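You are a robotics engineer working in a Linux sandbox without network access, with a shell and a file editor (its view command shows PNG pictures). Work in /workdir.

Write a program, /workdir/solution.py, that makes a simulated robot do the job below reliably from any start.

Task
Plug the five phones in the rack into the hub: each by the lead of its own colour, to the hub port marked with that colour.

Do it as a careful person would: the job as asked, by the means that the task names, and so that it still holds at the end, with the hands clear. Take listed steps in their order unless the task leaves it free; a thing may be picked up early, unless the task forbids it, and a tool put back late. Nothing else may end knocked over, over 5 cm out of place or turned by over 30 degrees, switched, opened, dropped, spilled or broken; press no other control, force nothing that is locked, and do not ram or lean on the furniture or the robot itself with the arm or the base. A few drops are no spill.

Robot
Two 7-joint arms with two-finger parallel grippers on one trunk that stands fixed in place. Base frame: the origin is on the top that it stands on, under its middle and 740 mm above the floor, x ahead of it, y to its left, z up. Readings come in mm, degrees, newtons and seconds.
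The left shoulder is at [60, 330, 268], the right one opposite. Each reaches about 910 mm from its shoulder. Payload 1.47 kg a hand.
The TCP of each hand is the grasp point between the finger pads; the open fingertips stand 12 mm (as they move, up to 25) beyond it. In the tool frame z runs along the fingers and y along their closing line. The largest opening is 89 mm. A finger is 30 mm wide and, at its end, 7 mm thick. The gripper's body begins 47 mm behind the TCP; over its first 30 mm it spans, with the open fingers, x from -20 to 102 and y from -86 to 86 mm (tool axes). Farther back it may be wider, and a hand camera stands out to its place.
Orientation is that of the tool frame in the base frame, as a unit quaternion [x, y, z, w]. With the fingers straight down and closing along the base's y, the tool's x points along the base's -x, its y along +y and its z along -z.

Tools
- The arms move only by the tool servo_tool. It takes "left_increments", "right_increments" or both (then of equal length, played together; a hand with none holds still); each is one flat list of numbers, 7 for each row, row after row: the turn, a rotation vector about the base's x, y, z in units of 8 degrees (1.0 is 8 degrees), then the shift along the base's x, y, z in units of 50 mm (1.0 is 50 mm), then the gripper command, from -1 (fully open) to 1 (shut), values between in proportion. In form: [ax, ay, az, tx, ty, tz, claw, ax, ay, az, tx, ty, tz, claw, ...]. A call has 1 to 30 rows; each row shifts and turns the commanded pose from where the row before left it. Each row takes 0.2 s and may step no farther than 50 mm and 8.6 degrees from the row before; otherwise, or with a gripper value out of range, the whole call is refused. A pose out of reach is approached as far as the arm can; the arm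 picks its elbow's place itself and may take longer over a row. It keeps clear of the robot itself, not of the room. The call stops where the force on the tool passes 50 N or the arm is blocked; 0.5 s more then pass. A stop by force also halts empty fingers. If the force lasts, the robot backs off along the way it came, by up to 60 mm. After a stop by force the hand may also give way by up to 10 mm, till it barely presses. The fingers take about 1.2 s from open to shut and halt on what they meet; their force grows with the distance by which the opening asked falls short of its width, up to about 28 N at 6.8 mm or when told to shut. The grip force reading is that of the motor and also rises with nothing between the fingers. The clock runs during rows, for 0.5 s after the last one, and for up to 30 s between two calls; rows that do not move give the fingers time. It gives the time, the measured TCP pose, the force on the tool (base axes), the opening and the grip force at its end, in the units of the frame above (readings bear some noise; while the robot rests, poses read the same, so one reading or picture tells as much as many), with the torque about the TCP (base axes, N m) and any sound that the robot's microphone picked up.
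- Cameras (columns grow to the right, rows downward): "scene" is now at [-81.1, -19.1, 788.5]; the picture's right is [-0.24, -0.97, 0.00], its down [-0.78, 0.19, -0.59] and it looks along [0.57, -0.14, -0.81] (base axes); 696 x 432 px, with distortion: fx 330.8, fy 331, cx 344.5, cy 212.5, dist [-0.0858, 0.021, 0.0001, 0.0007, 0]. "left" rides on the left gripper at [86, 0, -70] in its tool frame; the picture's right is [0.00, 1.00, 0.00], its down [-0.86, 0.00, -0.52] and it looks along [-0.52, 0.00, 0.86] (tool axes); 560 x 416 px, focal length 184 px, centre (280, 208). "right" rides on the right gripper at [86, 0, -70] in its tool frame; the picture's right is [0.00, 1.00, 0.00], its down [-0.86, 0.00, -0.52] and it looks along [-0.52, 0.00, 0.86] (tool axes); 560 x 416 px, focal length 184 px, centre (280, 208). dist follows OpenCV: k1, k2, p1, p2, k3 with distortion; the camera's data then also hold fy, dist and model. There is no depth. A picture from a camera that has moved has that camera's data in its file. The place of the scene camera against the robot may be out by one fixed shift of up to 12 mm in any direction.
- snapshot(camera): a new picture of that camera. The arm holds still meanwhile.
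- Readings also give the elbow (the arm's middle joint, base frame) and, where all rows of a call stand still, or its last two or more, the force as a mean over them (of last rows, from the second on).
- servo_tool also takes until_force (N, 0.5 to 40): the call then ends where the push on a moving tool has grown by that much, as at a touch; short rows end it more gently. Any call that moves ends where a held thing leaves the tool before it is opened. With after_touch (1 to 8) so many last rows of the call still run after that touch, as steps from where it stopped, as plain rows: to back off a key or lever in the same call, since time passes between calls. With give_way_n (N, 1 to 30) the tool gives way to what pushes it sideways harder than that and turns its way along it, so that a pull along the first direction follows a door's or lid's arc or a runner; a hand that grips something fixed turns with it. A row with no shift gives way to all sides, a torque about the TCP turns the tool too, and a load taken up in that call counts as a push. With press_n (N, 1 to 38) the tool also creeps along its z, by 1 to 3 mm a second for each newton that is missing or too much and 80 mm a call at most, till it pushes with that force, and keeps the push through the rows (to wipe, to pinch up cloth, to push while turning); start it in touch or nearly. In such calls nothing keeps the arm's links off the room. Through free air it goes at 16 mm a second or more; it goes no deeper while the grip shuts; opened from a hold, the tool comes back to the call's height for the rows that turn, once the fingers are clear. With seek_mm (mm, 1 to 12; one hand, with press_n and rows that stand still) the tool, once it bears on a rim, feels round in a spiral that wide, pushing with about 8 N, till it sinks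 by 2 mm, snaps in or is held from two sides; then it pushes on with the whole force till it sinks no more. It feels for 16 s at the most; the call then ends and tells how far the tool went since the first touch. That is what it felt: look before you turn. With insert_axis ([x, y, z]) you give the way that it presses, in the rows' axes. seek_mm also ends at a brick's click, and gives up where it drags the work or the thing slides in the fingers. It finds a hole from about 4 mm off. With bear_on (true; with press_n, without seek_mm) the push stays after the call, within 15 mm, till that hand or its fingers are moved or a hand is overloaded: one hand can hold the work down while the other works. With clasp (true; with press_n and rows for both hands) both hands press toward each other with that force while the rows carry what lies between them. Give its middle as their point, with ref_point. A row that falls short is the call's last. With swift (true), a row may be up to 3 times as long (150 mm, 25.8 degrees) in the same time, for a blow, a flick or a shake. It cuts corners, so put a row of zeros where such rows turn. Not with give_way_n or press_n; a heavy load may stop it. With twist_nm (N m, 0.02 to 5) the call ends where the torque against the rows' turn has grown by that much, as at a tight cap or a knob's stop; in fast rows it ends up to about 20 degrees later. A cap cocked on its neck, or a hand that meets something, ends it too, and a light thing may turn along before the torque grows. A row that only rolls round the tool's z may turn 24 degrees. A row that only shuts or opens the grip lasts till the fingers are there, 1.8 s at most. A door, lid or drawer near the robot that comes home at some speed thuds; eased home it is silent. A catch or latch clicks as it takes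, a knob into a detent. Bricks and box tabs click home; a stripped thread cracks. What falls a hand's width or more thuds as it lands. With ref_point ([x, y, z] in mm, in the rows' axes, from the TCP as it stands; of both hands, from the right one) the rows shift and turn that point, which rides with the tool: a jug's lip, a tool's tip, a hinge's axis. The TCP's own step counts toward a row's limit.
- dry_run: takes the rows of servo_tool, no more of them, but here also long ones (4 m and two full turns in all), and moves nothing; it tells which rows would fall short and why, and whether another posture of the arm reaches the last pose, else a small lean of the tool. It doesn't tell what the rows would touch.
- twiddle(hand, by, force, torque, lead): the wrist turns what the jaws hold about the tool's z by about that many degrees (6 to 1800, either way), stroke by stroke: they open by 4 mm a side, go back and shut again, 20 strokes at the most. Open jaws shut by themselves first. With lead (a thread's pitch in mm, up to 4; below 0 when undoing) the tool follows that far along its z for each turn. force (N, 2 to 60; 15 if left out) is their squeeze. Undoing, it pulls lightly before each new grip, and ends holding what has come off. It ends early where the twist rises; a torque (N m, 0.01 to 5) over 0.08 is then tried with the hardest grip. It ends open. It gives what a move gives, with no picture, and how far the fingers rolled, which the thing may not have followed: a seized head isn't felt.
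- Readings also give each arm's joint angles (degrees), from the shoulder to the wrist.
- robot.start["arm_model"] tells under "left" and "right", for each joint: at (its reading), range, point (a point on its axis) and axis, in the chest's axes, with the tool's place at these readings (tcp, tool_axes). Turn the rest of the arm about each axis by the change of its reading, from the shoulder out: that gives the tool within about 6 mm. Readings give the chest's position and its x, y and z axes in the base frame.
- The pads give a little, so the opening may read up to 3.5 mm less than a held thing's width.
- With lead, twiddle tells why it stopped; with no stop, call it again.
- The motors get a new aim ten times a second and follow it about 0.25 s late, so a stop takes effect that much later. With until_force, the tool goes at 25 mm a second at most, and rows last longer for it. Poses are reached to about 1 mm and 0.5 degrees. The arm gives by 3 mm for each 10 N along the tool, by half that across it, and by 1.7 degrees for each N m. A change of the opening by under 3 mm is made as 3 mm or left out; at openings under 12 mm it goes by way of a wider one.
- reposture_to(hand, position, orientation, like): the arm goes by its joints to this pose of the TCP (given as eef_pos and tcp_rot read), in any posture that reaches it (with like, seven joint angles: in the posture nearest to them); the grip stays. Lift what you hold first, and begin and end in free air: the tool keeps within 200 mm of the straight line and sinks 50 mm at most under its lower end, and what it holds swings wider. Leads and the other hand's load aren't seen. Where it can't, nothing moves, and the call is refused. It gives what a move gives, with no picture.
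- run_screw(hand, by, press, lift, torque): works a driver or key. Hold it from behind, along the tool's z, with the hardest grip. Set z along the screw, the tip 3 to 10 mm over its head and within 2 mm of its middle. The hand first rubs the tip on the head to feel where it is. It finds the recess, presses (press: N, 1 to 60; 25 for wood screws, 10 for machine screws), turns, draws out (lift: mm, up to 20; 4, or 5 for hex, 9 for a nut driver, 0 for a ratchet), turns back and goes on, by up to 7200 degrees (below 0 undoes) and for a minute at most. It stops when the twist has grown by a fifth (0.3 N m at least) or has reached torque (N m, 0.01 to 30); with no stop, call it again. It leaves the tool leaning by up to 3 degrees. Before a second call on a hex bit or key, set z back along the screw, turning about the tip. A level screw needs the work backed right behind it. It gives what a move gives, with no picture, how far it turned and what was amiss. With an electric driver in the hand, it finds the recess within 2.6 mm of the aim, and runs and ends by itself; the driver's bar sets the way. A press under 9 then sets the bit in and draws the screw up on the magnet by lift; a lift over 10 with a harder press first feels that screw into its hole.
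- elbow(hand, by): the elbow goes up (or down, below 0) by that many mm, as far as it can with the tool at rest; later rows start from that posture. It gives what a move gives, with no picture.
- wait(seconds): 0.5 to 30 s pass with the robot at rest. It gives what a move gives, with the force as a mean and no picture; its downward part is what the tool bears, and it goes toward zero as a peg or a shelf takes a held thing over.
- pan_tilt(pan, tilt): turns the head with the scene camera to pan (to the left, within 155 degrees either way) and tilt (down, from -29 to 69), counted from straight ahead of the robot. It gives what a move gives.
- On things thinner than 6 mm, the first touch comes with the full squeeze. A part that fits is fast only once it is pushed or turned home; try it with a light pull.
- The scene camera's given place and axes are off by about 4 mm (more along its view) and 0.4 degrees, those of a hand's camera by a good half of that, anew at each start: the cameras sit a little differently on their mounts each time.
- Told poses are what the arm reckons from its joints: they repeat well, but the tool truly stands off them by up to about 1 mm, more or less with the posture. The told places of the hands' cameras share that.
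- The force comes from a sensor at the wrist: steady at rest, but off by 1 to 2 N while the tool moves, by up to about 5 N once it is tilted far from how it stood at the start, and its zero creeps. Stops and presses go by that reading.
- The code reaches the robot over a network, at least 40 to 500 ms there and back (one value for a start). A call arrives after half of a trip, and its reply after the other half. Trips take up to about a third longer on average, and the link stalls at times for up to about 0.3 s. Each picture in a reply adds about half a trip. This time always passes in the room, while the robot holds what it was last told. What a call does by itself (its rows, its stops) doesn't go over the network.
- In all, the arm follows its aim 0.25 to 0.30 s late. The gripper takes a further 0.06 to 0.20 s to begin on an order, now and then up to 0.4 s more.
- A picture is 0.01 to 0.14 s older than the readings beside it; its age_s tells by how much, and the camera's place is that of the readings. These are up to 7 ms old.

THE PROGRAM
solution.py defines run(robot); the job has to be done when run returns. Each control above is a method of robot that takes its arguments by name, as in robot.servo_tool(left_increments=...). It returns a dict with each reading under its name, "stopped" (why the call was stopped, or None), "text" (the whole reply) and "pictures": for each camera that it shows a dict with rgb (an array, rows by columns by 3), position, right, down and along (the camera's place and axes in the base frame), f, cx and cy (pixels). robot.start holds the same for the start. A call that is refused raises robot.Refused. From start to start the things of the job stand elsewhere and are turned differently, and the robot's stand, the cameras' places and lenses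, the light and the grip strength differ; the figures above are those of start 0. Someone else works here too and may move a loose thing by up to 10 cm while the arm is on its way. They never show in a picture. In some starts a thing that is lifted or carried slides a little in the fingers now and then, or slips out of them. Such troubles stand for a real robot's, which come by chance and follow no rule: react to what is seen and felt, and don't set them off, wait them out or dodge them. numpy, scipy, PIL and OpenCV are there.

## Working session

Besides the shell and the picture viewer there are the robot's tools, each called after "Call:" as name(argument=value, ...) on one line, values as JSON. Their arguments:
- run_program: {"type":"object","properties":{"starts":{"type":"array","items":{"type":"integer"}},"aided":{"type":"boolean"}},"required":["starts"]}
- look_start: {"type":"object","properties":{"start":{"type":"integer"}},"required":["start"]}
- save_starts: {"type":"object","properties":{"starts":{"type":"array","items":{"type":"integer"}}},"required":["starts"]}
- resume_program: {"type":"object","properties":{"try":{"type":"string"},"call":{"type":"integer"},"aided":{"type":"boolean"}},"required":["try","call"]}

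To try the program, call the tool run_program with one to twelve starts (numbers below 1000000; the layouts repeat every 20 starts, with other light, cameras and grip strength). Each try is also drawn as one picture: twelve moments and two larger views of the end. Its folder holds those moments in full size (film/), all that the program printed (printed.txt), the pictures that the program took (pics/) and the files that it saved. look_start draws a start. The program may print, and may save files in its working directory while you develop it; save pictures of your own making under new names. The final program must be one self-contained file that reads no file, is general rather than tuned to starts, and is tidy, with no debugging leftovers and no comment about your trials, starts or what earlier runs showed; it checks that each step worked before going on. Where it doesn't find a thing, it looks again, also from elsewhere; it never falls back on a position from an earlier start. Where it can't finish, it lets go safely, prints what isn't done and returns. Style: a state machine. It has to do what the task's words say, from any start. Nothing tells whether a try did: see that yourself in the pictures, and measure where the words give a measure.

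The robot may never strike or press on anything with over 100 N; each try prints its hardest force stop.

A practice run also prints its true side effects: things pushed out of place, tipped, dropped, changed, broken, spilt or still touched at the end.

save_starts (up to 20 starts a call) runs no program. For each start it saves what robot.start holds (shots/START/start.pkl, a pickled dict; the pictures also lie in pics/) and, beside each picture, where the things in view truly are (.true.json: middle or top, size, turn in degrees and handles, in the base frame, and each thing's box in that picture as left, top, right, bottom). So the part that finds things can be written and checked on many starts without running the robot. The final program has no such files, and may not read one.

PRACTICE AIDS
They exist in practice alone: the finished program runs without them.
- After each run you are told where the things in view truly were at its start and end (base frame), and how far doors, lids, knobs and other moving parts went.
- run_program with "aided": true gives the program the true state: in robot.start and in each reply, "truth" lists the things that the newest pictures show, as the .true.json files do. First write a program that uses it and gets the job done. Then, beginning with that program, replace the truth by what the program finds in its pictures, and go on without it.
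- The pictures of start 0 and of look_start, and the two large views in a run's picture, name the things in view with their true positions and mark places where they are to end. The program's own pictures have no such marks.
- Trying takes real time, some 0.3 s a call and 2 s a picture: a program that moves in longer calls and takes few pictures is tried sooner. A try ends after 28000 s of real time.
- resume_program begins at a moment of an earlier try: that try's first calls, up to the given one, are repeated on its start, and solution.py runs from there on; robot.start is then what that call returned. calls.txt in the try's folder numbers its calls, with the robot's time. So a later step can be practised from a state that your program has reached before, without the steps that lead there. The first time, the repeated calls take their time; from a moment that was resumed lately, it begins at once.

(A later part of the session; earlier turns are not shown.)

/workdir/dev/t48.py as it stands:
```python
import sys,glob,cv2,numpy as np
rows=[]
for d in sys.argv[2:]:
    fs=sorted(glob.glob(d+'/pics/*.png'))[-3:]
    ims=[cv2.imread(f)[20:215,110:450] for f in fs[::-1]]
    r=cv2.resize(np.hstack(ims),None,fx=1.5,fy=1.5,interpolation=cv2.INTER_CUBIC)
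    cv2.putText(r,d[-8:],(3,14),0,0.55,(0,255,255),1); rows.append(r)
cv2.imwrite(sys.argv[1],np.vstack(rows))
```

```bash
cd /workdir; f=$(grep -l PUT_DOWN runs/061_start*/log.txt); echo $f; sed -n '/FIND blue flat/,/PUSH blue flat/p' $f | cut -c1-220; python dev/t48.py tmp/m.png runs/061_start{414,1135,404}
```

```text
runs/061_start414/log.txt
[113 192s] FIND blue flat r [359.9  25.3 170.3] [  2   4  48 124  -4  54  39]
[117 197s]    plug flat [ 561.6 -361.9   18.3] [179  -2   1] 0.05 true None other [ 291.8 -355.9   18.6] [-2  2 -4]
[117 197s] INSPECT blue flat r [ 443.1 -288.7  309.8] [-14 -19  18 122   6  77   1]
[126 214s]    plug flat [ 563.5 -361.8    8.5] [179  -4   2] 0.08 true None other [ 291.8 -355.9   18.6] [-2  2 -4]
[126 214s] GRIP blue flat r [ 557.4 -362.    52.7] [ 15  22 -19 122  11  38 170]
[132 224s]    held [ -8.   -0.  -24.3] [ 0 -4  0] 16.0 False 0.9
[132 224s] PUT_DOWN blue flat r [ 555.5 -362.6   50.9] [ 15  22 -19 122  12  38 169]
[141 264s] FIND blue flat r [ 205.  -138.8  170.5] [ 82 -52 -28 163 -24  67 -30]
[145 269s]    plug small [ 207.2 -143.8   17.1] [108  -6  -5] 0.08 true None other [142.1 116.7  13.3] [-74   6 -13]
[145 269s] INSPECT blue flat r [183.8  57.5 309.3] [ 68 -14   4 118   1  76  71]
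[154 283s]    plug flat [ 207.8 -148.5    4.7] [106   5  -1] 0.08 true None other [142.1 116.7  13.3] [-74   6 -13]
[154 283s] GRIP blue flat r [ 207.  -142.7   50.7] [ 78 -28 -34 174 -29  33 -35]
[160 293s]    held [ -8.2   0.  -20.4] [0 2 0] 16.0 True 0.9
[160 293s] CARRY blue flat r [ 206.3 -142.1   46.9] [ 77 -27 -34 174 -28  32 -36]
[160 293s]    landing [196.5 177.3   0. ] 65.76265781627174
[165 310s] AIM blue flat r [385.3  32.5 163.3] [ 91  10 -44 119   9  54  28]
[167 312s] PUSH blue flat r [380.2  30.6 107.4] [ 89  17 -43 122  17  49  22]
```

View /workdir/tmp/m.png

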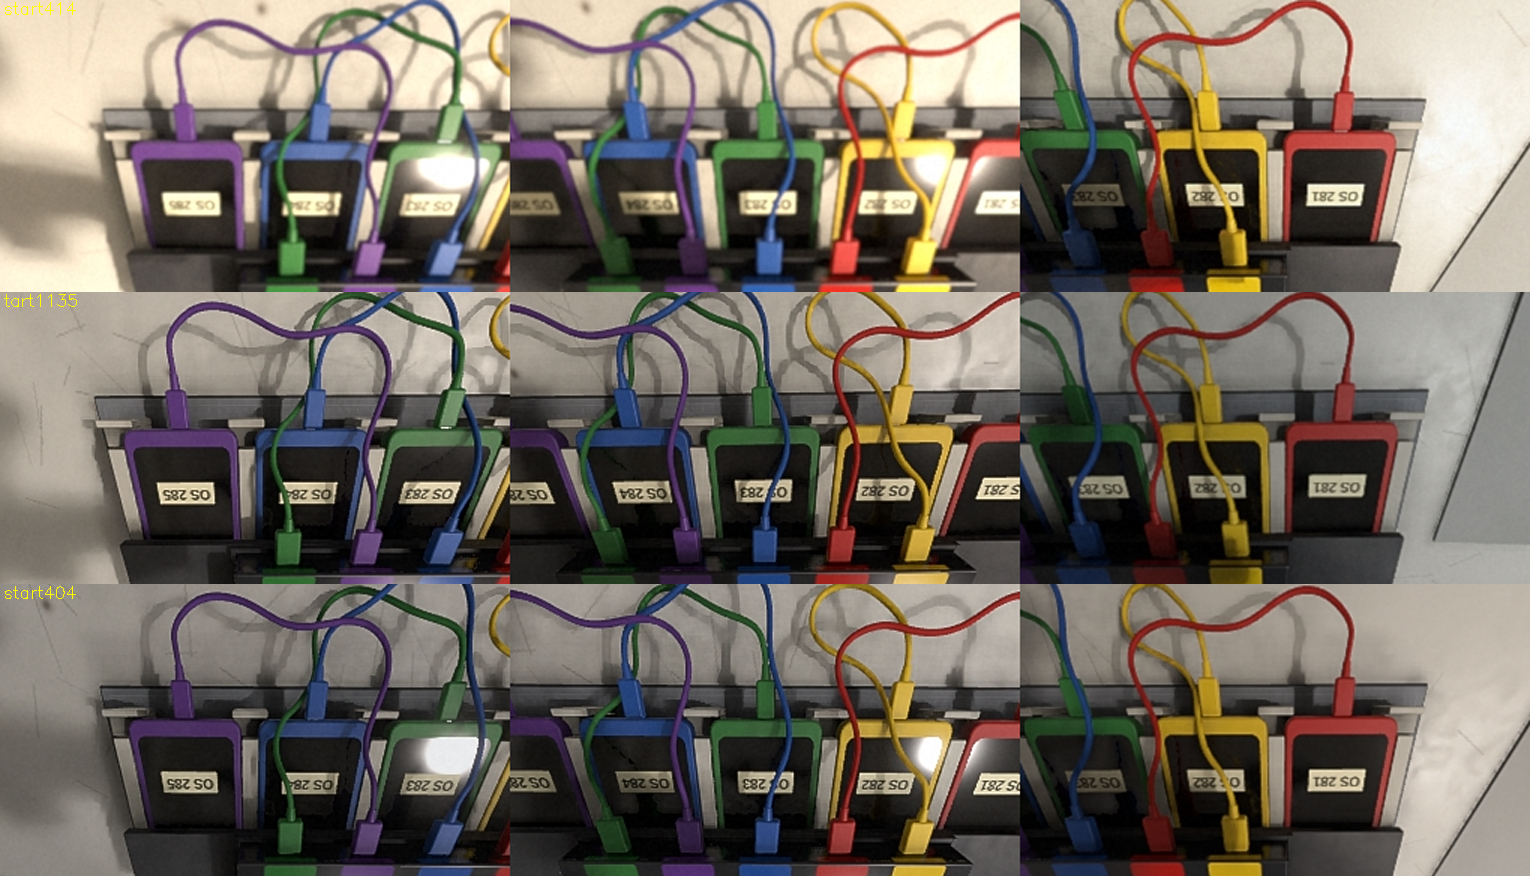

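```bash
cd /workdir; cmp solution.py dev/final_c.py && cmp solution.py dev/sol.py && echo final_c
```

```text
final_c
```

Call:
run_program(starts=[53180,8845,271930,66412,130775,9316,482057,71238,355599,24681,608134,90222])

```text
start 53180: the program ran to its end; ended at 819 s after 491 calls; force stops 0; side effects: none; picture: runs/062_start53180/film.png
truly, at the start (base frame, mm): green lead middle [516.0, -419.0, 7.0]; green flat plug middle [374.0, -432.0, 9.0], turned 96.0 degrees; green small plug middle [657.0, -405.0, 9.0], turned -85.0 degrees; red lead middle [501.0, -382.0, 7.0]; red flat plug middle [644.0, -368.0, 9.0], turned -85.0 degrees; red small plug middle [360.0, -395.0, 9.0], turned 95.0 degrees; purple lead middle [508.0, -343.0, 7.0]; purple flat plug middle [365.0, -357.0, 9.0], turned 96.0 degrees; purple small plug middle [649.0, -330.0, 9.0], turned -85.0 degrees; blue lead middle [492.0, -306.0, 7.0]; blue flat plug middle [634.0, -293.0, 9.0], turned -85.0 degrees; blue small plug middle [351.0, -320.0, 9.0], turned 95.0 degrees; yellow lead middle [498.0, -268.0, 7.0]; yellow flat plug middle [355.0, -281.0, 9.0], turned 96.0 degrees; yellow small plug middle [639.0, -254.0, 9.0], turned -85.0 degrees; flashing hub middle [334.0, 61.0, 86.0], turned 95.0 degrees
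truly, at the end (base frame, mm): green lead middle [470.0, 144.0, 44.0]; green flat plug middle [366.0, 168.0, 88.0], turned 96.0 degrees; green small plug middle [456.0, 71.0, 49.0], turned 96.0 degrees; red lead middle [483.0, -22.0, 56.0]; red flat plug middle [379.0, 12.0, 88.0], turned 95.0 degrees; red small plug middle [470.0, -105.0, 49.0], turned 95.0 degrees; purple lead middle [468.0, 167.0, 56.0]; purple flat plug middle [370.0, 115.0, 88.0], turned 94.0 degrees; purple small plug middle [441.0, 246.0, 49.0], turned 95.0 degrees; blue lead middle [477.0, 91.0, 46.0]; blue flat plug middle [375.0, 64.0, 88.0], turned 94.0 degrees; blue small plug middle [448.0, 158.0, 49.0], turned 94.0 degrees; yellow lead middle [481.0, 2.0, 44.0]; yellow flat plug middle [383.0, -40.0, 88.0], turned 96.0 degrees; yellow small plug middle [463.0, -18.0, 49.0], turned 95.0 degrees; blue staff t-shirt middle [127.0, 552.0, 44.0], its own corners (two of the hem, then the upper outer ends) [[135.0, 458.0, 3.0], [108.0, 562.0, 2.0], [256.0, 471.0, 12.0], [68.0, 483.0, 1.0]], the middle of its top edge [159.0, 662.0, 4.0], 12% lying open
All five phones are plugged into the hub.

start 8845: the program ran to its end; ended at 695 s after 495 calls; force stops 0; side effects: none; picture: runs/062_start8845/film.png
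truly, at the start (base frame, mm): green lead middle [501.0, -424.0, 7.0]; green flat plug middle [357.0, -421.0, 9.0], turned 89.0 degrees; green small plug middle [642.0, -428.0, 9.0], turned -91.0 degrees; red lead middle [490.0, -386.0, 7.0]; red flat plug middle [633.0, -389.0, 9.0], turned -91.0 degrees; red small plug middle [349.0, -382.0, 9.0], turned 89.0 degrees; purple lead middle [502.0, -348.0, 7.0]; purple flat plug middle [358.0, -345.0, 9.0], turned 89.0 degrees; purple small plug middle [643.0, -352.0, 9.0], turned -91.0 degrees; blue lead middle [490.0, -310.0, 7.0]; blue flat plug middle [633.0, -313.0, 9.0], turned -91.0 degrees; blue small plug middle [348.0, -306.0, 9.0], turned 89.0 degrees; yellow lead middle [501.0, -272.0, 7.0]; yellow flat plug middle [357.0, -269.0, 9.0], turned 89.0 degrees; yellow small plug middle [642.0, -276.0, 9.0], turned -91.0 degrees; flashing hub middle [401.0, 83.0, 86.0], turned 80.0 degrees
truly, at the end (base frame, mm): green lead middle [555.0, 128.0, 44.0]; green flat plug middle [460.0, 178.0, 88.0], turned 81.0 degrees; green small plug middle [522.0, 61.0, 49.0], turned 81.0 degrees; red lead middle [525.0, -37.0, 56.0]; red flat plug middle [433.0, 24.0, 88.0], turned 81.0 degrees; red small plug middle [491.0, -113.0, 49.0], turned 80.0 degrees; purple lead middle [559.0, 151.0, 56.0]; purple flat plug middle [451.0, 126.0, 88.0], turned 79.0 degrees; purple small plug middle [552.0, 234.0, 49.0], turned 80.0 degrees; blue lead middle [548.0, 76.0, 46.0]; blue flat plug middle [442.0, 75.0, 88.0], turned 79.0 degrees; blue small plug middle [537.0, 147.0, 49.0], turned 79.0 degrees; yellow lead middle [528.0, -11.0, 44.0]; yellow flat plug middle [424.0, -27.0, 88.0], turned 81.0 degrees; yellow small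 plug middle [506.0, -26.0, 49.0], turned 80.0 degrees; blue staff t-shirt middle [127.0, 552.0, 44.0], its own corners (two of the hem, then the upper outer ends) [[135.0, 458.0, 3.0], [108.0, 562.0, 2.0], [256.0, 471.0, 12.0], [68.0, 483.0, 1.0]], the middle of its top edge [159.0, 662.0, 4.0], 12% lying open
All five phones are plugged into the hub.

start 271930: the program ran to its end; ended at 780 s after 495 calls; force stops 0; side effects: none; picture: runs/062_start271930/film.png
truly, at the start (base frame, mm): green lead middle [513.0, -352.0, 7.0]; green flat plug middle [370.0, -354.0, 9.0], turned 91.0 degrees; green small plug middle [655.0, -349.0, 9.0], turned -89.0 degrees; red lead middle [501.0, -314.0, 7.0]; red flat plug middle [644.0, -311.0, 9.0], turned -89.0 degrees; red small plug middle [359.0, -316.0, 9.0], turned 91.0 degrees; purple lead middle [511.0, -276.0, 7.0]; purple flat plug middle [368.0, -278.0, 9.0], turned 91.0 degrees; purple small plug middle [652.0, -273.0, 9.0], turned -89.0 degrees; blue lead middle [498.0, -238.0, 7.0]; blue flat plug middle [641.0, -235.0, 9.0], turned -89.0 degrees; blue small plug middle [356.0, -240.0, 9.0], turned 91.0 degrees; yellow lead middle [507.0, -200.0, 7.0]; yellow flat plug middle [363.0, -202.0, 9.0], turned 91.0 degrees; yellow small plug middle [648.0, -197.0, 9.0], turned -89.0 degrees; cased phone middle [395.0, -39.0, 49.0], turned 94.0 degrees
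truly, at the end (base frame, mm): green lead middle [481.0, 216.0, 44.0]; green flat plug middle [377.0, 241.0, 88.0], turned 95.0 degrees; green small plug middle [465.0, 142.0, 49.0], turned 95.0 degrees; red lead middle [491.0, 48.0, 56.0]; red flat plug middle [388.0, 85.0, 88.0], turned 94.0 degrees; red small plug middle [477.0, -33.0, 49.0], turned 94.0 degrees; purple lead middle [479.0, 239.0, 56.0]; purple flat plug middle [380.0, 188.0, 88.0], turned 93.0 degrees; purple small plug middle [453.0, 318.0, 49.0], turned 94.0 degrees; blue lead middle [490.0, 164.0, 50.0]; blue flat plug middle [384.0, 136.0, 88.0], turned 93.0 degrees; blue small plug middle [459.0, 230.0, 49.0], turned 94.0 degrees; yellow lead middle [490.0, 74.0, 44.0]; yellow flat plug middle [391.0, 33.0, 88.0], turned 95.0 degrees; yellow small plug middle [471.0, 54.0, 49.0], turned 94.0 degrees; cased phone middle [369.0, 312.0, 49.0], turned 94.0 degrees
All five phones are plugged into the hub.

start 66412: the program ran to its end; ended at 757 s after 483 calls; force stops 0; side effects: none; picture: runs/062_start66412/film.png
truly, at the start (base frame, mm): green lead middle [436.0, -375.0, 7.0]; green flat plug middle [292.0, -375.0, 9.0], turned 90.0 degrees; green small plug middle [577.0, -376.0, 9.0], turned -90.0 degrees; red lead middle [424.0, -337.0, 7.0]; red flat plug middle [568.0, -338.0, 9.0], turned -90.0 degrees; red small plug middle [283.0, -336.0, 9.0], turned 90.0 degrees; purple lead middle [435.0, -299.0, 7.0]; purple flat plug middle [292.0, -299.0, 9.0], turned 90.0 degrees; purple small plug middle [577.0, -300.0, 9.0], turned -90.0 degrees; blue lead middle [423.0, -261.0, 7.0]; blue flat plug middle [566.0, -261.0, 9.0], turned -90.0 degrees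; blue small plug middle [281.0, -260.0, 9.0], turned 90.0 degrees; yellow lead middle [433.0, -223.0, 7.0]; yellow flat plug middle [289.0, -223.0, 9.0], turned 90.0 degrees; yellow small plug middle [574.0, -224.0, 9.0], turned -90.0 degrees; flashing hub middle [374.0, 87.0, 86.0], turned 94.0 degrees
truly, at the end (base frame, mm): green lead middle [512.0, 168.0, 44.0]; green flat plug middle [409.0, 193.0, 88.0], turned 95.0 degrees; green small plug middle [496.0, 95.0, 49.0], turned 95.0 degrees; red lead middle [522.0, 1.0, 56.0]; red flat plug middle [418.0, 37.0, 88.0], turned 94.0 degrees; red small plug middle [508.0, -81.0, 49.0], turned 94.0 degrees; purple lead middle [510.0, 191.0, 56.0]; purple flat plug middle [412.0, 141.0, 88.0], turned 93.0 degrees; purple small plug middle [485.0, 271.0, 49.0], turned 94.0 degrees; blue lead middle [518.0, 115.0, 46.0]; blue flat plug middle [415.0, 89.0, 88.0], turned 93.0 degrees; blue small plug middle [491.0, 183.0, 49.0], turned 93.0 degrees; yellow lead middle [519.0, 26.0, 44.0]; yellow flat plug middle [422.0, -14.0, 88.0], turned 95.0 degrees; yellow small plug middle [502.0, 6.0, 49.0], turned 94.0 degrees; cased phone middle [401.0, 265.0, 49.0], turned 94.0 degrees
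All five phones are plugged into the hub.

start 130775: the program ran to its end; ended at 816 s after 499 calls; force stops 0; side effects: none; picture: runs/062_start130775/film.png
truly, at the start (base frame, mm): green lead middle [513.0, -430.0, 7.0]; green flat plug middle [370.0, -427.0, 9.0], turned 89.0 degrees; green small plug middle [655.0, -432.0, 9.0], turned -91.0 degrees; red lead middle [502.0, -391.0, 7.0]; red flat plug middle [646.0, -394.0, 9.0], turned -91.0 degrees; red small plug middle [361.0, -389.0, 9.0], turned 89.0 degrees; purple lead middle [514.0, -354.0, 7.0]; purple flat plug middle [370.0, -351.0, 9.0], turned 89.0 degrees; purple small plug middle [655.0, -356.0, 9.0], turned -91.0 degrees; blue lead middle [502.0, -315.0, 7.0]; blue flat plug middle [645.0, -318.0, 9.0], turned -91.0 degrees; blue small plug middle [360.0, -313.0, 9.0], turned 89.0 degrees; yellow lead middle [512.0, -278.0, 7.0]; yellow flat plug middle [369.0, -275.0, 9.0], turned 89.0 degrees; yellow small plug middle [653.0, -280.0, 9.0], turned -91.0 degrees; flashing hub middle [359.0, 36.0, 86.0], turned 91.0 degrees
truly, at the end (base frame, mm): green lead middle [500.0, 110.0, 44.0]; green flat plug middle [398.0, 140.0, 88.0], turned 92.0 degrees; green small plug middle [481.0, 38.0, 49.0], turned 92.0 degrees; red lead middle [503.0, -56.0, 56.0]; red flat plug middle [401.0, -16.0, 88.0], turned 91.0 degrees; purple lead middle [500.0, 134.0, 56.0]; purple flat plug middle [399.0, 88.0, 88.0], turned 90.0 degrees; purple small plug middle [478.0, 214.0, 49.0], turned 92.0 degrees; blue lead middle [504.0, 57.0, 46.0]; blue flat plug middle [400.0, 36.0, 88.0], turned 90.0 degrees; blue small plug middle [480.0, 126.0, 49.0], turned 91.0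 degrees; yellow lead middle [500.0, -27.0, 52.0]; yellow flat plug middle [402.0, -67.0, 88.0], turned 92.0 degrees; yellow small plug middle [483.0, -50.0, 49.0], turned 91.0 degrees; blue staff t-shirt middle [127.0, 552.0, 44.0], its own corners (two of the hem, then the upper outer ends) [[135.0, 458.0, 3.0], [108.0, 562.0, 2.0], [256.0, 471.0, 12.0], [68.0, 483.0, 1.0]], the middle of its top edge [159.0, 662.0, 4.0], 12% lying open; cased phone middle [394.0, 212.0, 49.0], turned 91.0 degrees
All five phones are plugged into the hub.

start 9316: the program ran to its end; ended at 727 s after 490 calls; force stops 0; side effects: none; picture: runs/062_start9316/film.png
truly, at the start (base frame, mm): green lead middle [445.0, -368.0, 7.0]; green flat plug middle [302.0, -371.0, 9.0], turned 91.0 degrees; green small plug middle [586.0, -365.0, 9.0], turned -89.0 degrees; red lead middle [432.0, -330.0, 7.0]; red flat plug middle [576.0, -327.0, 9.0], turned -89.0 degrees; red small plug middle [291.0, -333.0, 9.0], turned 91.0 degrees; purple lead middle [443.0, -292.0, 7.0]; purple flat plug middle [299.0, -295.0, 9.0], turned 91.0 degrees; purple small plug middle [584.0, -289.0, 9.0], turned -89.0 degrees; blue lead middle [429.0, -254.0, 7.0]; blue flat plug middle [572.0, -251.0, 9.0], turned -89.0 degrees; blue small plug middle [287.0, -257.0, 9.0], turned 91.0 degrees; yellow lead middle [438.0, -216.0, 7.0]; yellow flat plug middle [294.0, -219.0, 9.0], turned 91.0 degrees; yellow small plug middle [579.0, -213.0, 9.0], turned -89.0 degrees; cased phone middle [430.0, -40.0, 49.0], turned 101.0 degrees
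truly, at the end (base frame, mm): green lead middle [486.0, 223.0, 44.0]; green flat plug middle [380.0, 236.0, 88.0], turned 103.0 degrees; green small plug middle [479.0, 148.0, 49.0], turned 101.0 degrees; red lead middle [516.0, 58.0, 56.0]; red flat plug middle [408.0, 82.0, 88.0], turned 101.0 degrees; red small plug middle [511.0, -25.0, 49.0], turned 101.0 degrees; purple lead middle [481.0, 246.0, 56.0]; purple flat plug middle [389.0, 184.0, 88.0], turned 100.0 degrees; purple small plug middle [446.0, 321.0, 49.0], turned 101.0 degrees; blue lead middle [498.0, 171.0, 46.0]; blue flat plug middle [399.0, 133.0, 88.0], turned 100.0 degrees; blue small plug middle [462.0, 234.0, 49.0], turned 100.0 degrees; yellow lead middle [510.0, 83.0, 44.0]; yellow flat plug middle [418.0, 31.0, 88.0], turned 101.0 degrees; yellow small plug middle [495.0, 61.0, 49.0], turned 101.0 degrees; cased phone middle [364.0, 305.0, 49.0], turned 101.0 degrees
All five phones are plugged into the hub.

start 482057: the program ran to its end; ended at 783 s after 490 calls; force stops 0; side effects: none; picture: runs/062_start482057/film.png
truly, at the start (base frame, mm): green lead middle [490.0, -429.0, 7.0]; green flat plug middle [346.0, -435.0, 9.0], turned 93.0 degrees; green small plug middle [631.0, -422.0, 9.0], turned -87.0 degrees; red lead middle [476.0, -391.0, 7.0]; red flat plug middle [619.0, -384.0, 9.0], turned -87.0 degrees; red small plug middle [335.0, -398.0, 9.0], turned 93.0 degrees; purple lead middle [485.0, -353.0, 7.0]; purple flat plug middle [342.0, -360.0, 9.0], turned 93.0 degrees; purple small plug middle [626.0, -346.0, 9.0], turned -87.0 degrees; blue lead middle [471.0, -315.0, 7.0]; blue flat plug middle [614.0, -308.0, 9.0], turned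 -87.0 degrees; blue small plug middle [329.0, -322.0, 9.0], turned 93.0 degrees; yellow lead middle [479.0, -277.0, 7.0]; yellow flat plug middle [335.0, -284.0, 9.0], turned 93.0 degrees; yellow small plug middle [620.0, -270.0, 9.0], turned -87.0 degrees; flashing hub middle [332.0, 48.0, 86.0], turned 90.0 degrees
truly, at the end (base frame, mm): green lead middle [474.0, 121.0, 44.0]; green flat plug middle [373.0, 152.0, 88.0], turned 91.0 degrees; green small plug middle [454.0, 49.0, 49.0], turned 91.0 degrees; red lead middle [475.0, -46.0, 56.0]; red flat plug middle [374.0, -4.0, 88.0], turned 91.0 degrees; red small plug middle [455.0, -127.0, 49.0], turned 90.0 degrees; purple lead middle [475.0, 144.0, 56.0]; purple flat plug middle [373.0, 100.0, 88.0], turned 89.0 degrees; purple small plug middle [453.0, 225.0, 49.0], turned 90.0 degrees; blue lead middle [477.0, 68.0, 45.0]; blue flat plug middle [373.0, 48.0, 88.0], turned 88.0 degrees; blue small plug middle [454.0, 137.0, 49.0], turned 90.0 degrees; yellow lead middle [474.0, -21.0, 44.0]; yellow flat plug middle [374.0, -55.0, 88.0], turned 92.0 degrees; yellow small plug middle [455.0, -39.0, 49.0], turned 90.0 degrees; blue staff t-shirt middle [127.0, 552.0, 44.0], its own corners (two of the hem, then the upper outer ends) [[135.0, 458.0, 3.0], [108.0, 562.0, 2.0], [256.0, 471.0, 12.0], [68.0, 483.0, 1.0]], the middle of its top edge [159.0, 662.0, 4.0], 12% lying open
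All five phones are plugged into the hub.

start 71238: the program ran to its end; ended at 713 s after 494 calls; force stops 0; side effects: none; picture: runs/062_start71238/film.png
truly, at the start (base frame, mm): green lead middle [497.0, -456.0, 7.0]; green flat plug middle [354.0, -452.0, 9.0], turned 88.0 degrees; green small plug middle [638.0, -460.0, 9.0], turned -92.0 degrees; red lead middle [486.0, -417.0, 7.0]; red flat plug middle [630.0, -422.0, 9.0], turned -92.0 degrees; red small plug middle [345.0, -413.0, 9.0], turned 88.0 degrees; purple lead middle [499.0, -380.0, 7.0]; purple flat plug middle [355.0, -376.0, 9.0], turned 88.0 degrees; purple small plug middle [640.0, -384.0, 9.0], turned -92.0 degrees; blue lead middle [487.0, -341.0, 7.0]; blue flat plug middle [630.0, -346.0, 9.0], turned -92.0 degrees; blue small plug middle [345.0, -337.0, 9.0], turned 88.0 degrees; yellow lead middle [498.0, -304.0, 7.0]; yellow flat plug middle [354.0, -300.0, 9.0], turned 88.0 degrees; yellow small plug middle [639.0, -308.0, 9.0], turned -92.0 degrees; flashing hub middle [363.0, 34.0, 86.0], turned 99.0 degrees
truly, at the end (base frame, mm): green lead middle [494.0, 126.0, 44.0]; green flat plug middle [388.0, 143.0, 88.0], turned 99.0 degrees; green small plug middle [484.0, 52.0, 49.0], turned 100.0 degrees; red lead middle [517.0, -38.0, 56.0]; red flat plug middle [411.0, -12.0, 88.0], turned 99.0 degrees; red small plug middle [510.0, -122.0, 49.0], turned 99.0 degrees; purple lead middle [490.0, 150.0, 56.0]; purple flat plug middle [396.0, 91.0, 88.0], turned 98.0 degrees; purple small plug middle [458.0, 227.0, 49.0], turned 99.0 degrees; blue lead middle [504.0, 74.0, 45.0]; blue flat plug middle [404.0, 39.0, 88.0], turned 97.0 degrees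; blue small plug middle [471.0, 139.0, 49.0], turned 97.0 degrees; yellow lead middle [512.0, -11.0, 51.0]; yellow flat plug middle [419.0, -63.0, 88.0], turned 99.0 degrees; yellow small plug middle [497.0, -35.0, 49.0], turned 99.0 degrees; blue staff t-shirt middle [127.0, 502.0, 44.0], its own corners (two of the hem, then the upper outer ends) [[135.0, 408.0, 3.0], [108.0, 512.0, 2.0], [256.0, 421.0, 12.0], [68.0, 433.0, 1.0]], the middle of its top edge [159.0, 612.0, 4.0], 12% lying open
All five phones are plugged into the hub.

start 355599: the program ran to its end; ended at 831 s after 496 calls; force stops 0; side effects: none; picture: runs/062_start355599/film.png
truly, at the start (base frame, mm): green lead middle [449.0, -366.0, 7.0]; green flat plug middle [306.0, -378.0, 9.0], turned 95.0 degrees; green small plug middle [590.0, -354.0, 9.0], turned -85.0 degrees; red lead middle [434.0, -329.0, 7.0]; red flat plug middle [577.0, -317.0, 9.0], turned -85.0 degrees; red small plug middle [293.0, -341.0, 9.0], turned 95.0 degrees; purple lead middle [442.0, -290.0, 7.0]; purple flat plug middle [299.0, -302.0, 9.0], turned 95.0 degrees; purple small plug middle [583.0, -278.0, 9.0], turned -85.0 degrees; blue lead middle [426.0, -253.0, 7.0]; blue flat plug middle [569.0, -241.0, 9.0], turned -85.0 degrees; blue small plug middle [285.0, -265.0, 9.0], turned 95.0 degrees; yellow lead middle [433.0, -215.0, 7.0]; yellow flat plug middle [289.0, -227.0, 9.0], turned 95.0 degrees; yellow small plug middle [573.0, -203.0, 9.0], turned -85.0 degrees; cased phone middle [340.0, -74.0, 49.0], turned 88.0 degrees
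truly, at the end (base frame, mm): green lead middle [450.0, 171.0, 44.0]; green flat plug middle [349.0, 205.0, 88.0], turned 89.0 degrees; green small plug middle [427.0, 99.0, 49.0], turned 90.0 degrees; red lead middle [444.0, 3.0, 56.0]; red flat plug middle [344.0, 49.0, 88.0], turned 89.0 degrees; red small plug middle [422.0, -77.0, 49.0], turned 88.0 degrees; purple lead middle [450.0, 194.0, 56.0]; purple flat plug middle [347.0, 153.0, 88.0], turned 88.0 degrees; purple small plug middle [432.0, 275.0, 49.0], turned 89.0 degrees; blue lead middle [453.0, 118.0, 51.0]; blue flat plug middle [346.0, 101.0, 88.0], turned 87.0 degrees; blue small plug middle [429.0, 187.0, 49.0], turned 88.0 degrees; yellow lead middle [444.0, 29.0, 45.0]; yellow flat plug middle [343.0, -3.0, 88.0], turned 89.0 degrees; yellow small plug middle [424.0, 11.0, 49.0], turned 88.0 degrees; cased phone middle [348.0, 278.0, 49.0], turned 88.0 degrees
All five phones are plugged into the hub.

start 24681: the program ran to its end; ended at 782 s after 500 calls; force stops 0; side effects: none; picture: runs/062_start24681/film.png
truly, at the start (base frame, mm): green lead middle [473.0, -380.0, 7.0]; green flat plug middle [329.0, -384.0, 9.0], turned 92.0 degrees; green small plug middle [614.0, -376.0, 9.0], turned -88.0 degrees; red lead middle [460.0, -342.0, 7.0]; red flat plug middle [603.0, -338.0, 9.0], turned -88.0 degrees; red small plug middle [319.0, -346.0, 9.0], turned 92.0 degrees; purple lead middle [470.0, -304.0, 7.0]; purple flat plug middle [326.0, -308.0, 9.0], turned 92.0 degrees; purple small plug middle [611.0, -300.0, 9.0], turned -88.0 degrees; blue lead middle [456.0, -266.0, 7.0]; blue flat plug middle [599.0, -262.0, 9.0], turned -88.0 degrees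; blue small plug middle [314.0, -270.0, 9.0], turned 92.0 degrees; yellow lead middle [465.0, -228.0, 7.0]; yellow flat plug middle [321.0, -232.0, 9.0], turned 92.0 degrees; yellow small plug middle [606.0, -224.0, 9.0], turned -88.0 degrees; flashing hub middle [364.0, 122.0, 86.0], turned 80.0 degrees
truly, at the end (base frame, mm): green lead middle [517.0, 168.0, 44.0]; green flat plug middle [422.0, 217.0, 88.0], turned 82.0 degrees; green small plug middle [484.0, 100.0, 49.0], turned 83.0 degrees; red lead middle [485.0, 2.0, 55.0]; red flat plug middle [394.0, 63.0, 88.0], turned 80.0 degrees; purple lead middle [521.0, 190.0, 56.0]; purple flat plug middle [413.0, 165.0, 88.0], turned 78.0 degrees; purple small plug middle [515.0, 273.0, 49.0], turned 80.0 degrees; blue lead middle [510.0, 115.0, 46.0]; blue flat plug middle [404.0, 114.0, 88.0], turned 79.0 degrees; blue small plug middle [499.0, 186.0, 49.0], turned 79.0 degrees; yellow lead middle [489.0, 28.0, 43.0]; yellow flat plug middle [385.0, 12.0, 88.0], turned 80.0 degrees; yellow small plug middle [468.0, 13.0, 49.0], turned 80.0 degrees; cased phone middle [433.0, 288.0, 49.0], turned 80.0 degrees; blue staff t-shirt middle [77.0, 602.0, 44.0], its own corners (two of the hem, then the upper outer ends) [[85.0, 508.0, 3.0], [58.0, 612.0, 2.0], [206.0, 521.0, 12.0], [18.0, 533.0, 1.0]], the middle of its top edge [109.0, 712.0, 4.0], 12% lying open
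All five phones are plugged into the hub.

start 608134: the program ran to its end; ended at 735 s after 485 calls; force stops 0; side effects: none; picture: runs/062_start608134/film.png
truly, at the start (base frame, mm): green lead middle [435.0, -474.0, 7.0]; green flat plug middle [292.0, -472.0, 9.0], turned 89.0 degrees; green small plug middle [577.0, -477.0, 9.0], turned -91.0 degrees; red lead middle [424.0, -436.0, 7.0]; red flat plug middle [568.0, -439.0, 9.0], turned -91.0 degrees; red small plug middle [283.0, -433.0, 9.0], turned 89.0 degrees; purple lead middle [436.0, -398.0, 7.0]; purple flat plug middle [292.0, -396.0, 9.0], turned 89.0 degrees; purple small plug middle [577.0, -401.0, 9.0], turned -91.0 degrees; blue lead middle [424.0, -360.0, 7.0]; blue flat plug middle [567.0, -362.0, 9.0], turned -91.0 degrees; blue small plug middle [282.0, -357.0, 9.0], turned 89.0 degrees; yellow lead middle [434.0, -322.0, 7.0]; yellow flat plug middle [291.0, -320.0, 9.0], turned 89.0 degrees; yellow small plug middle [576.0, -325.0, 9.0], turned -91.0 degrees; flashing hub middle [298.0, 10.0, 86.0], turned 104.0 degrees
truly, at the end (base frame, mm): green lead middle [419.0, 115.0, 44.0]; green flat plug middle [312.0, 121.0, 88.0], turned 105.0 degrees; green small plug middle [416.0, 40.0, 49.0], turned 105.0 degrees; red lead middle [458.0, -48.0, 56.0]; red flat plug middle [350.0, -30.0, 88.0], turned 105.0 degrees; red small plug middle [459.0, -132.0, 49.0], turned 104.0 degrees; purple lead middle [414.0, 137.0, 56.0]; purple flat plug middle [325.0, 70.0, 88.0], turned 103.0 degrees; purple small plug middle [374.0, 210.0, 49.0], turned 104.0 degrees; blue lead middle [434.0, 63.0, 46.0]; blue flat plug middle [338.0, 20.0, 88.0], turned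 102.0 degrees; blue small plug middle [395.0, 125.0, 49.0], turned 103.0 degrees; yellow lead middle [452.0, -23.0, 45.0]; yellow flat plug middle [362.0, -81.0, 88.0], turned 105.0 degrees; yellow small plug middle [438.0, -46.0, 49.0], turned 104.0 degrees; lead mat middle [430.0, -398.0, 3.0], turned 89.0 degrees
All five phones are plugged into the hub.

start 90222: the program ran to its end; ended at 880 s after 500 calls; force stops 0; side effects: none; picture: runs/062_start90222/film.png
truly, at the start (base frame, mm): green lead middle [439.0, -373.0, 7.0]; green flat plug middle [296.0, -363.0, 9.0], turned 86.0 degrees; green small plug middle [580.0, -384.0, 9.0], turned -94.0 degrees; red lead middle [430.0, -335.0, 7.0]; red flat plug middle [573.0, -345.0, 9.0], turned -94.0 degrees; red small plug middle [289.0, -324.0, 9.0], turned 86.0 degrees; purple lead middle [444.0, -298.0, 7.0]; purple flat plug middle [301.0, -287.0, 9.0], turned 86.0 degrees; purple small plug middle [585.0, -308.0, 9.0], turned -94.0 degrees; blue lead middle [434.0, -259.0, 7.0]; blue flat plug middle [577.0, -269.0, 9.0], turned -94.0 degrees; blue small plug middle [293.0, -248.0, 9.0], turned 86.0 degrees; yellow lead middle [447.0, -222.0, 7.0]; yellow flat plug middle [304.0, -211.0, 9.0], turned 86.0 degrees; yellow small plug middle [588.0, -232.0, 9.0], turned -94.0 degrees; cased phone middle [362.0, -52.0, 49.0], turned 83.0 degrees
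truly, at the end (base frame, mm): green lead middle [494.0, 182.0, 44.0]; green flat plug middle [396.0, 226.0, 88.0], turned 84.0 degrees; green small plug middle [464.0, 113.0, 49.0], turned 84.0 degrees; red lead middle [472.0, 16.0, 56.0]; red flat plug middle [377.0, 71.0, 88.0], turned 84.0 degrees; red small plug middle [443.0, -62.0, 49.0], turned 83.0 degrees; purple lead middle [496.0, 205.0, 56.0]; purple flat plug middle [390.0, 174.0, 88.0], turned 82.0 degrees; purple small plug middle [485.0, 288.0, 49.0], turned 83.0 degrees; blue lead middle [490.0, 129.0, 46.0]; blue flat plug middle [384.0, 122.0, 88.0], turned 82.0 degrees; blue small plug middle [475.0, 200.0, 49.0], turned 83.0 degrees; yellow lead middle [475.0, 42.0, 45.0]; yellow flat plug middle [371.0, 20.0, 88.0], turned 84.0 degrees; yellow small plug middle [453.0, 25.0, 49.0], turned 83.0 degrees; cased phone middle [402.0, 298.0, 49.0], turned 83.0 degrees
All five phones are plugged into the hub.
```

```bash
cd /workdir; cmp solution.py dev/final_c.py && cmp solution.py runs/062_start24681/solution.py && echo "final file = tried file"; cat runs/062*/printed.txt | sort | uniq -c; for d in runs/062*; do echo -n "$(ls $d/pics/*.png | wc -l) "; done; python dev/t48.py tmp/m.png runs/062_start130775 runs/062_start24681 runs/039_start316
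```

```text
final file = tried file
     12 All five phones are plugged into the hub.
85 85 85 85 85 85 85 85 85 85 85 85 
```

View /workdir/tmp/m.png

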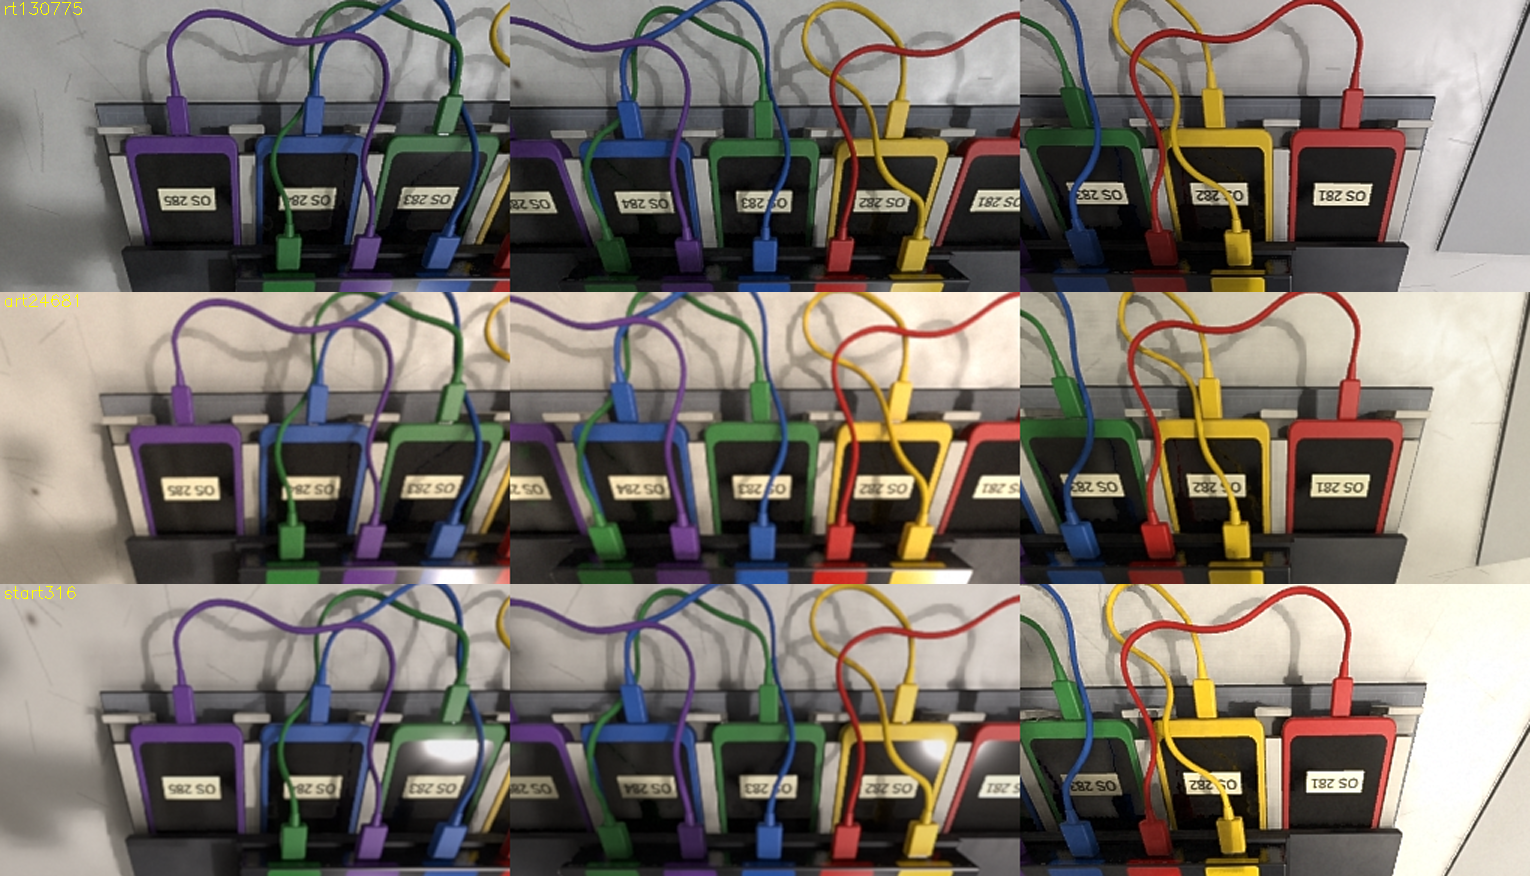

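View /workdir/runs/062_start24681/film.png

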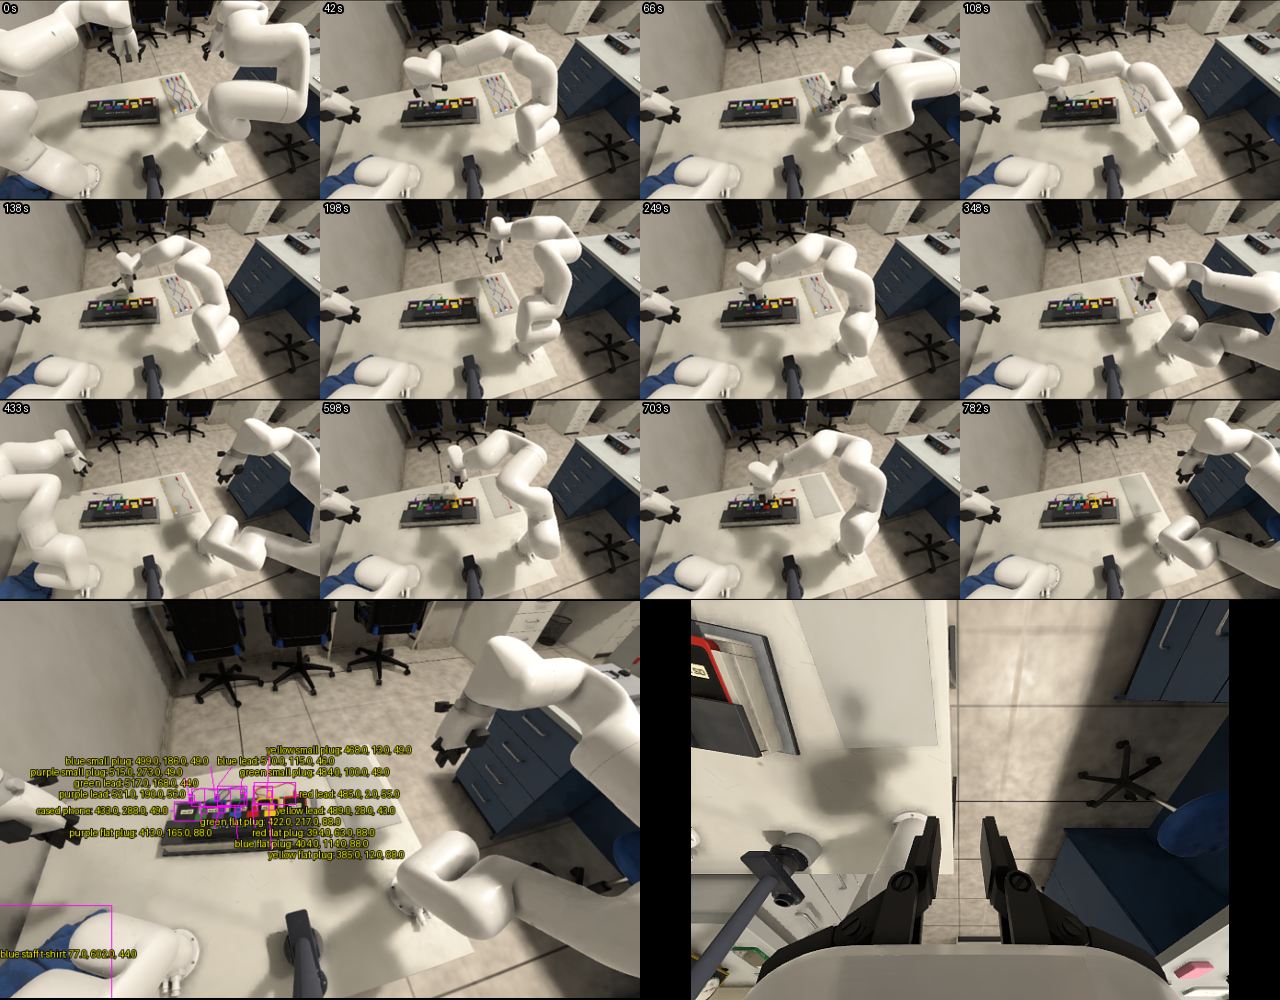

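```bash
cd /workdir && cmp solution.py dev/final_c.py && echo "same as final_c" && wc -l solution.py && python3 -m py_compile solution.py && echo compiles && grep -nE "open\(|pickle|np\.load|imread|imwrite|truth|\.save\(" solution.py; ls -d */ ; ls -dt */*062* 2>/dev/null | head -20
```

```text
same as final_c
1291 solution.py
compiles
__pycache__/
dev/
pics/
runs/
shots/
start0/
tmp/
runs/062_start90222
runs/062_start355599
runs/062_start53180
runs/062_start130775
runs/062_start482057
runs/062_start24681
runs/062_start271930
runs/062_start9316
runs/062_start66412
runs/062_start608134
runs/062_start71238
runs/062_start8845
shots/2062
shots/1062
```

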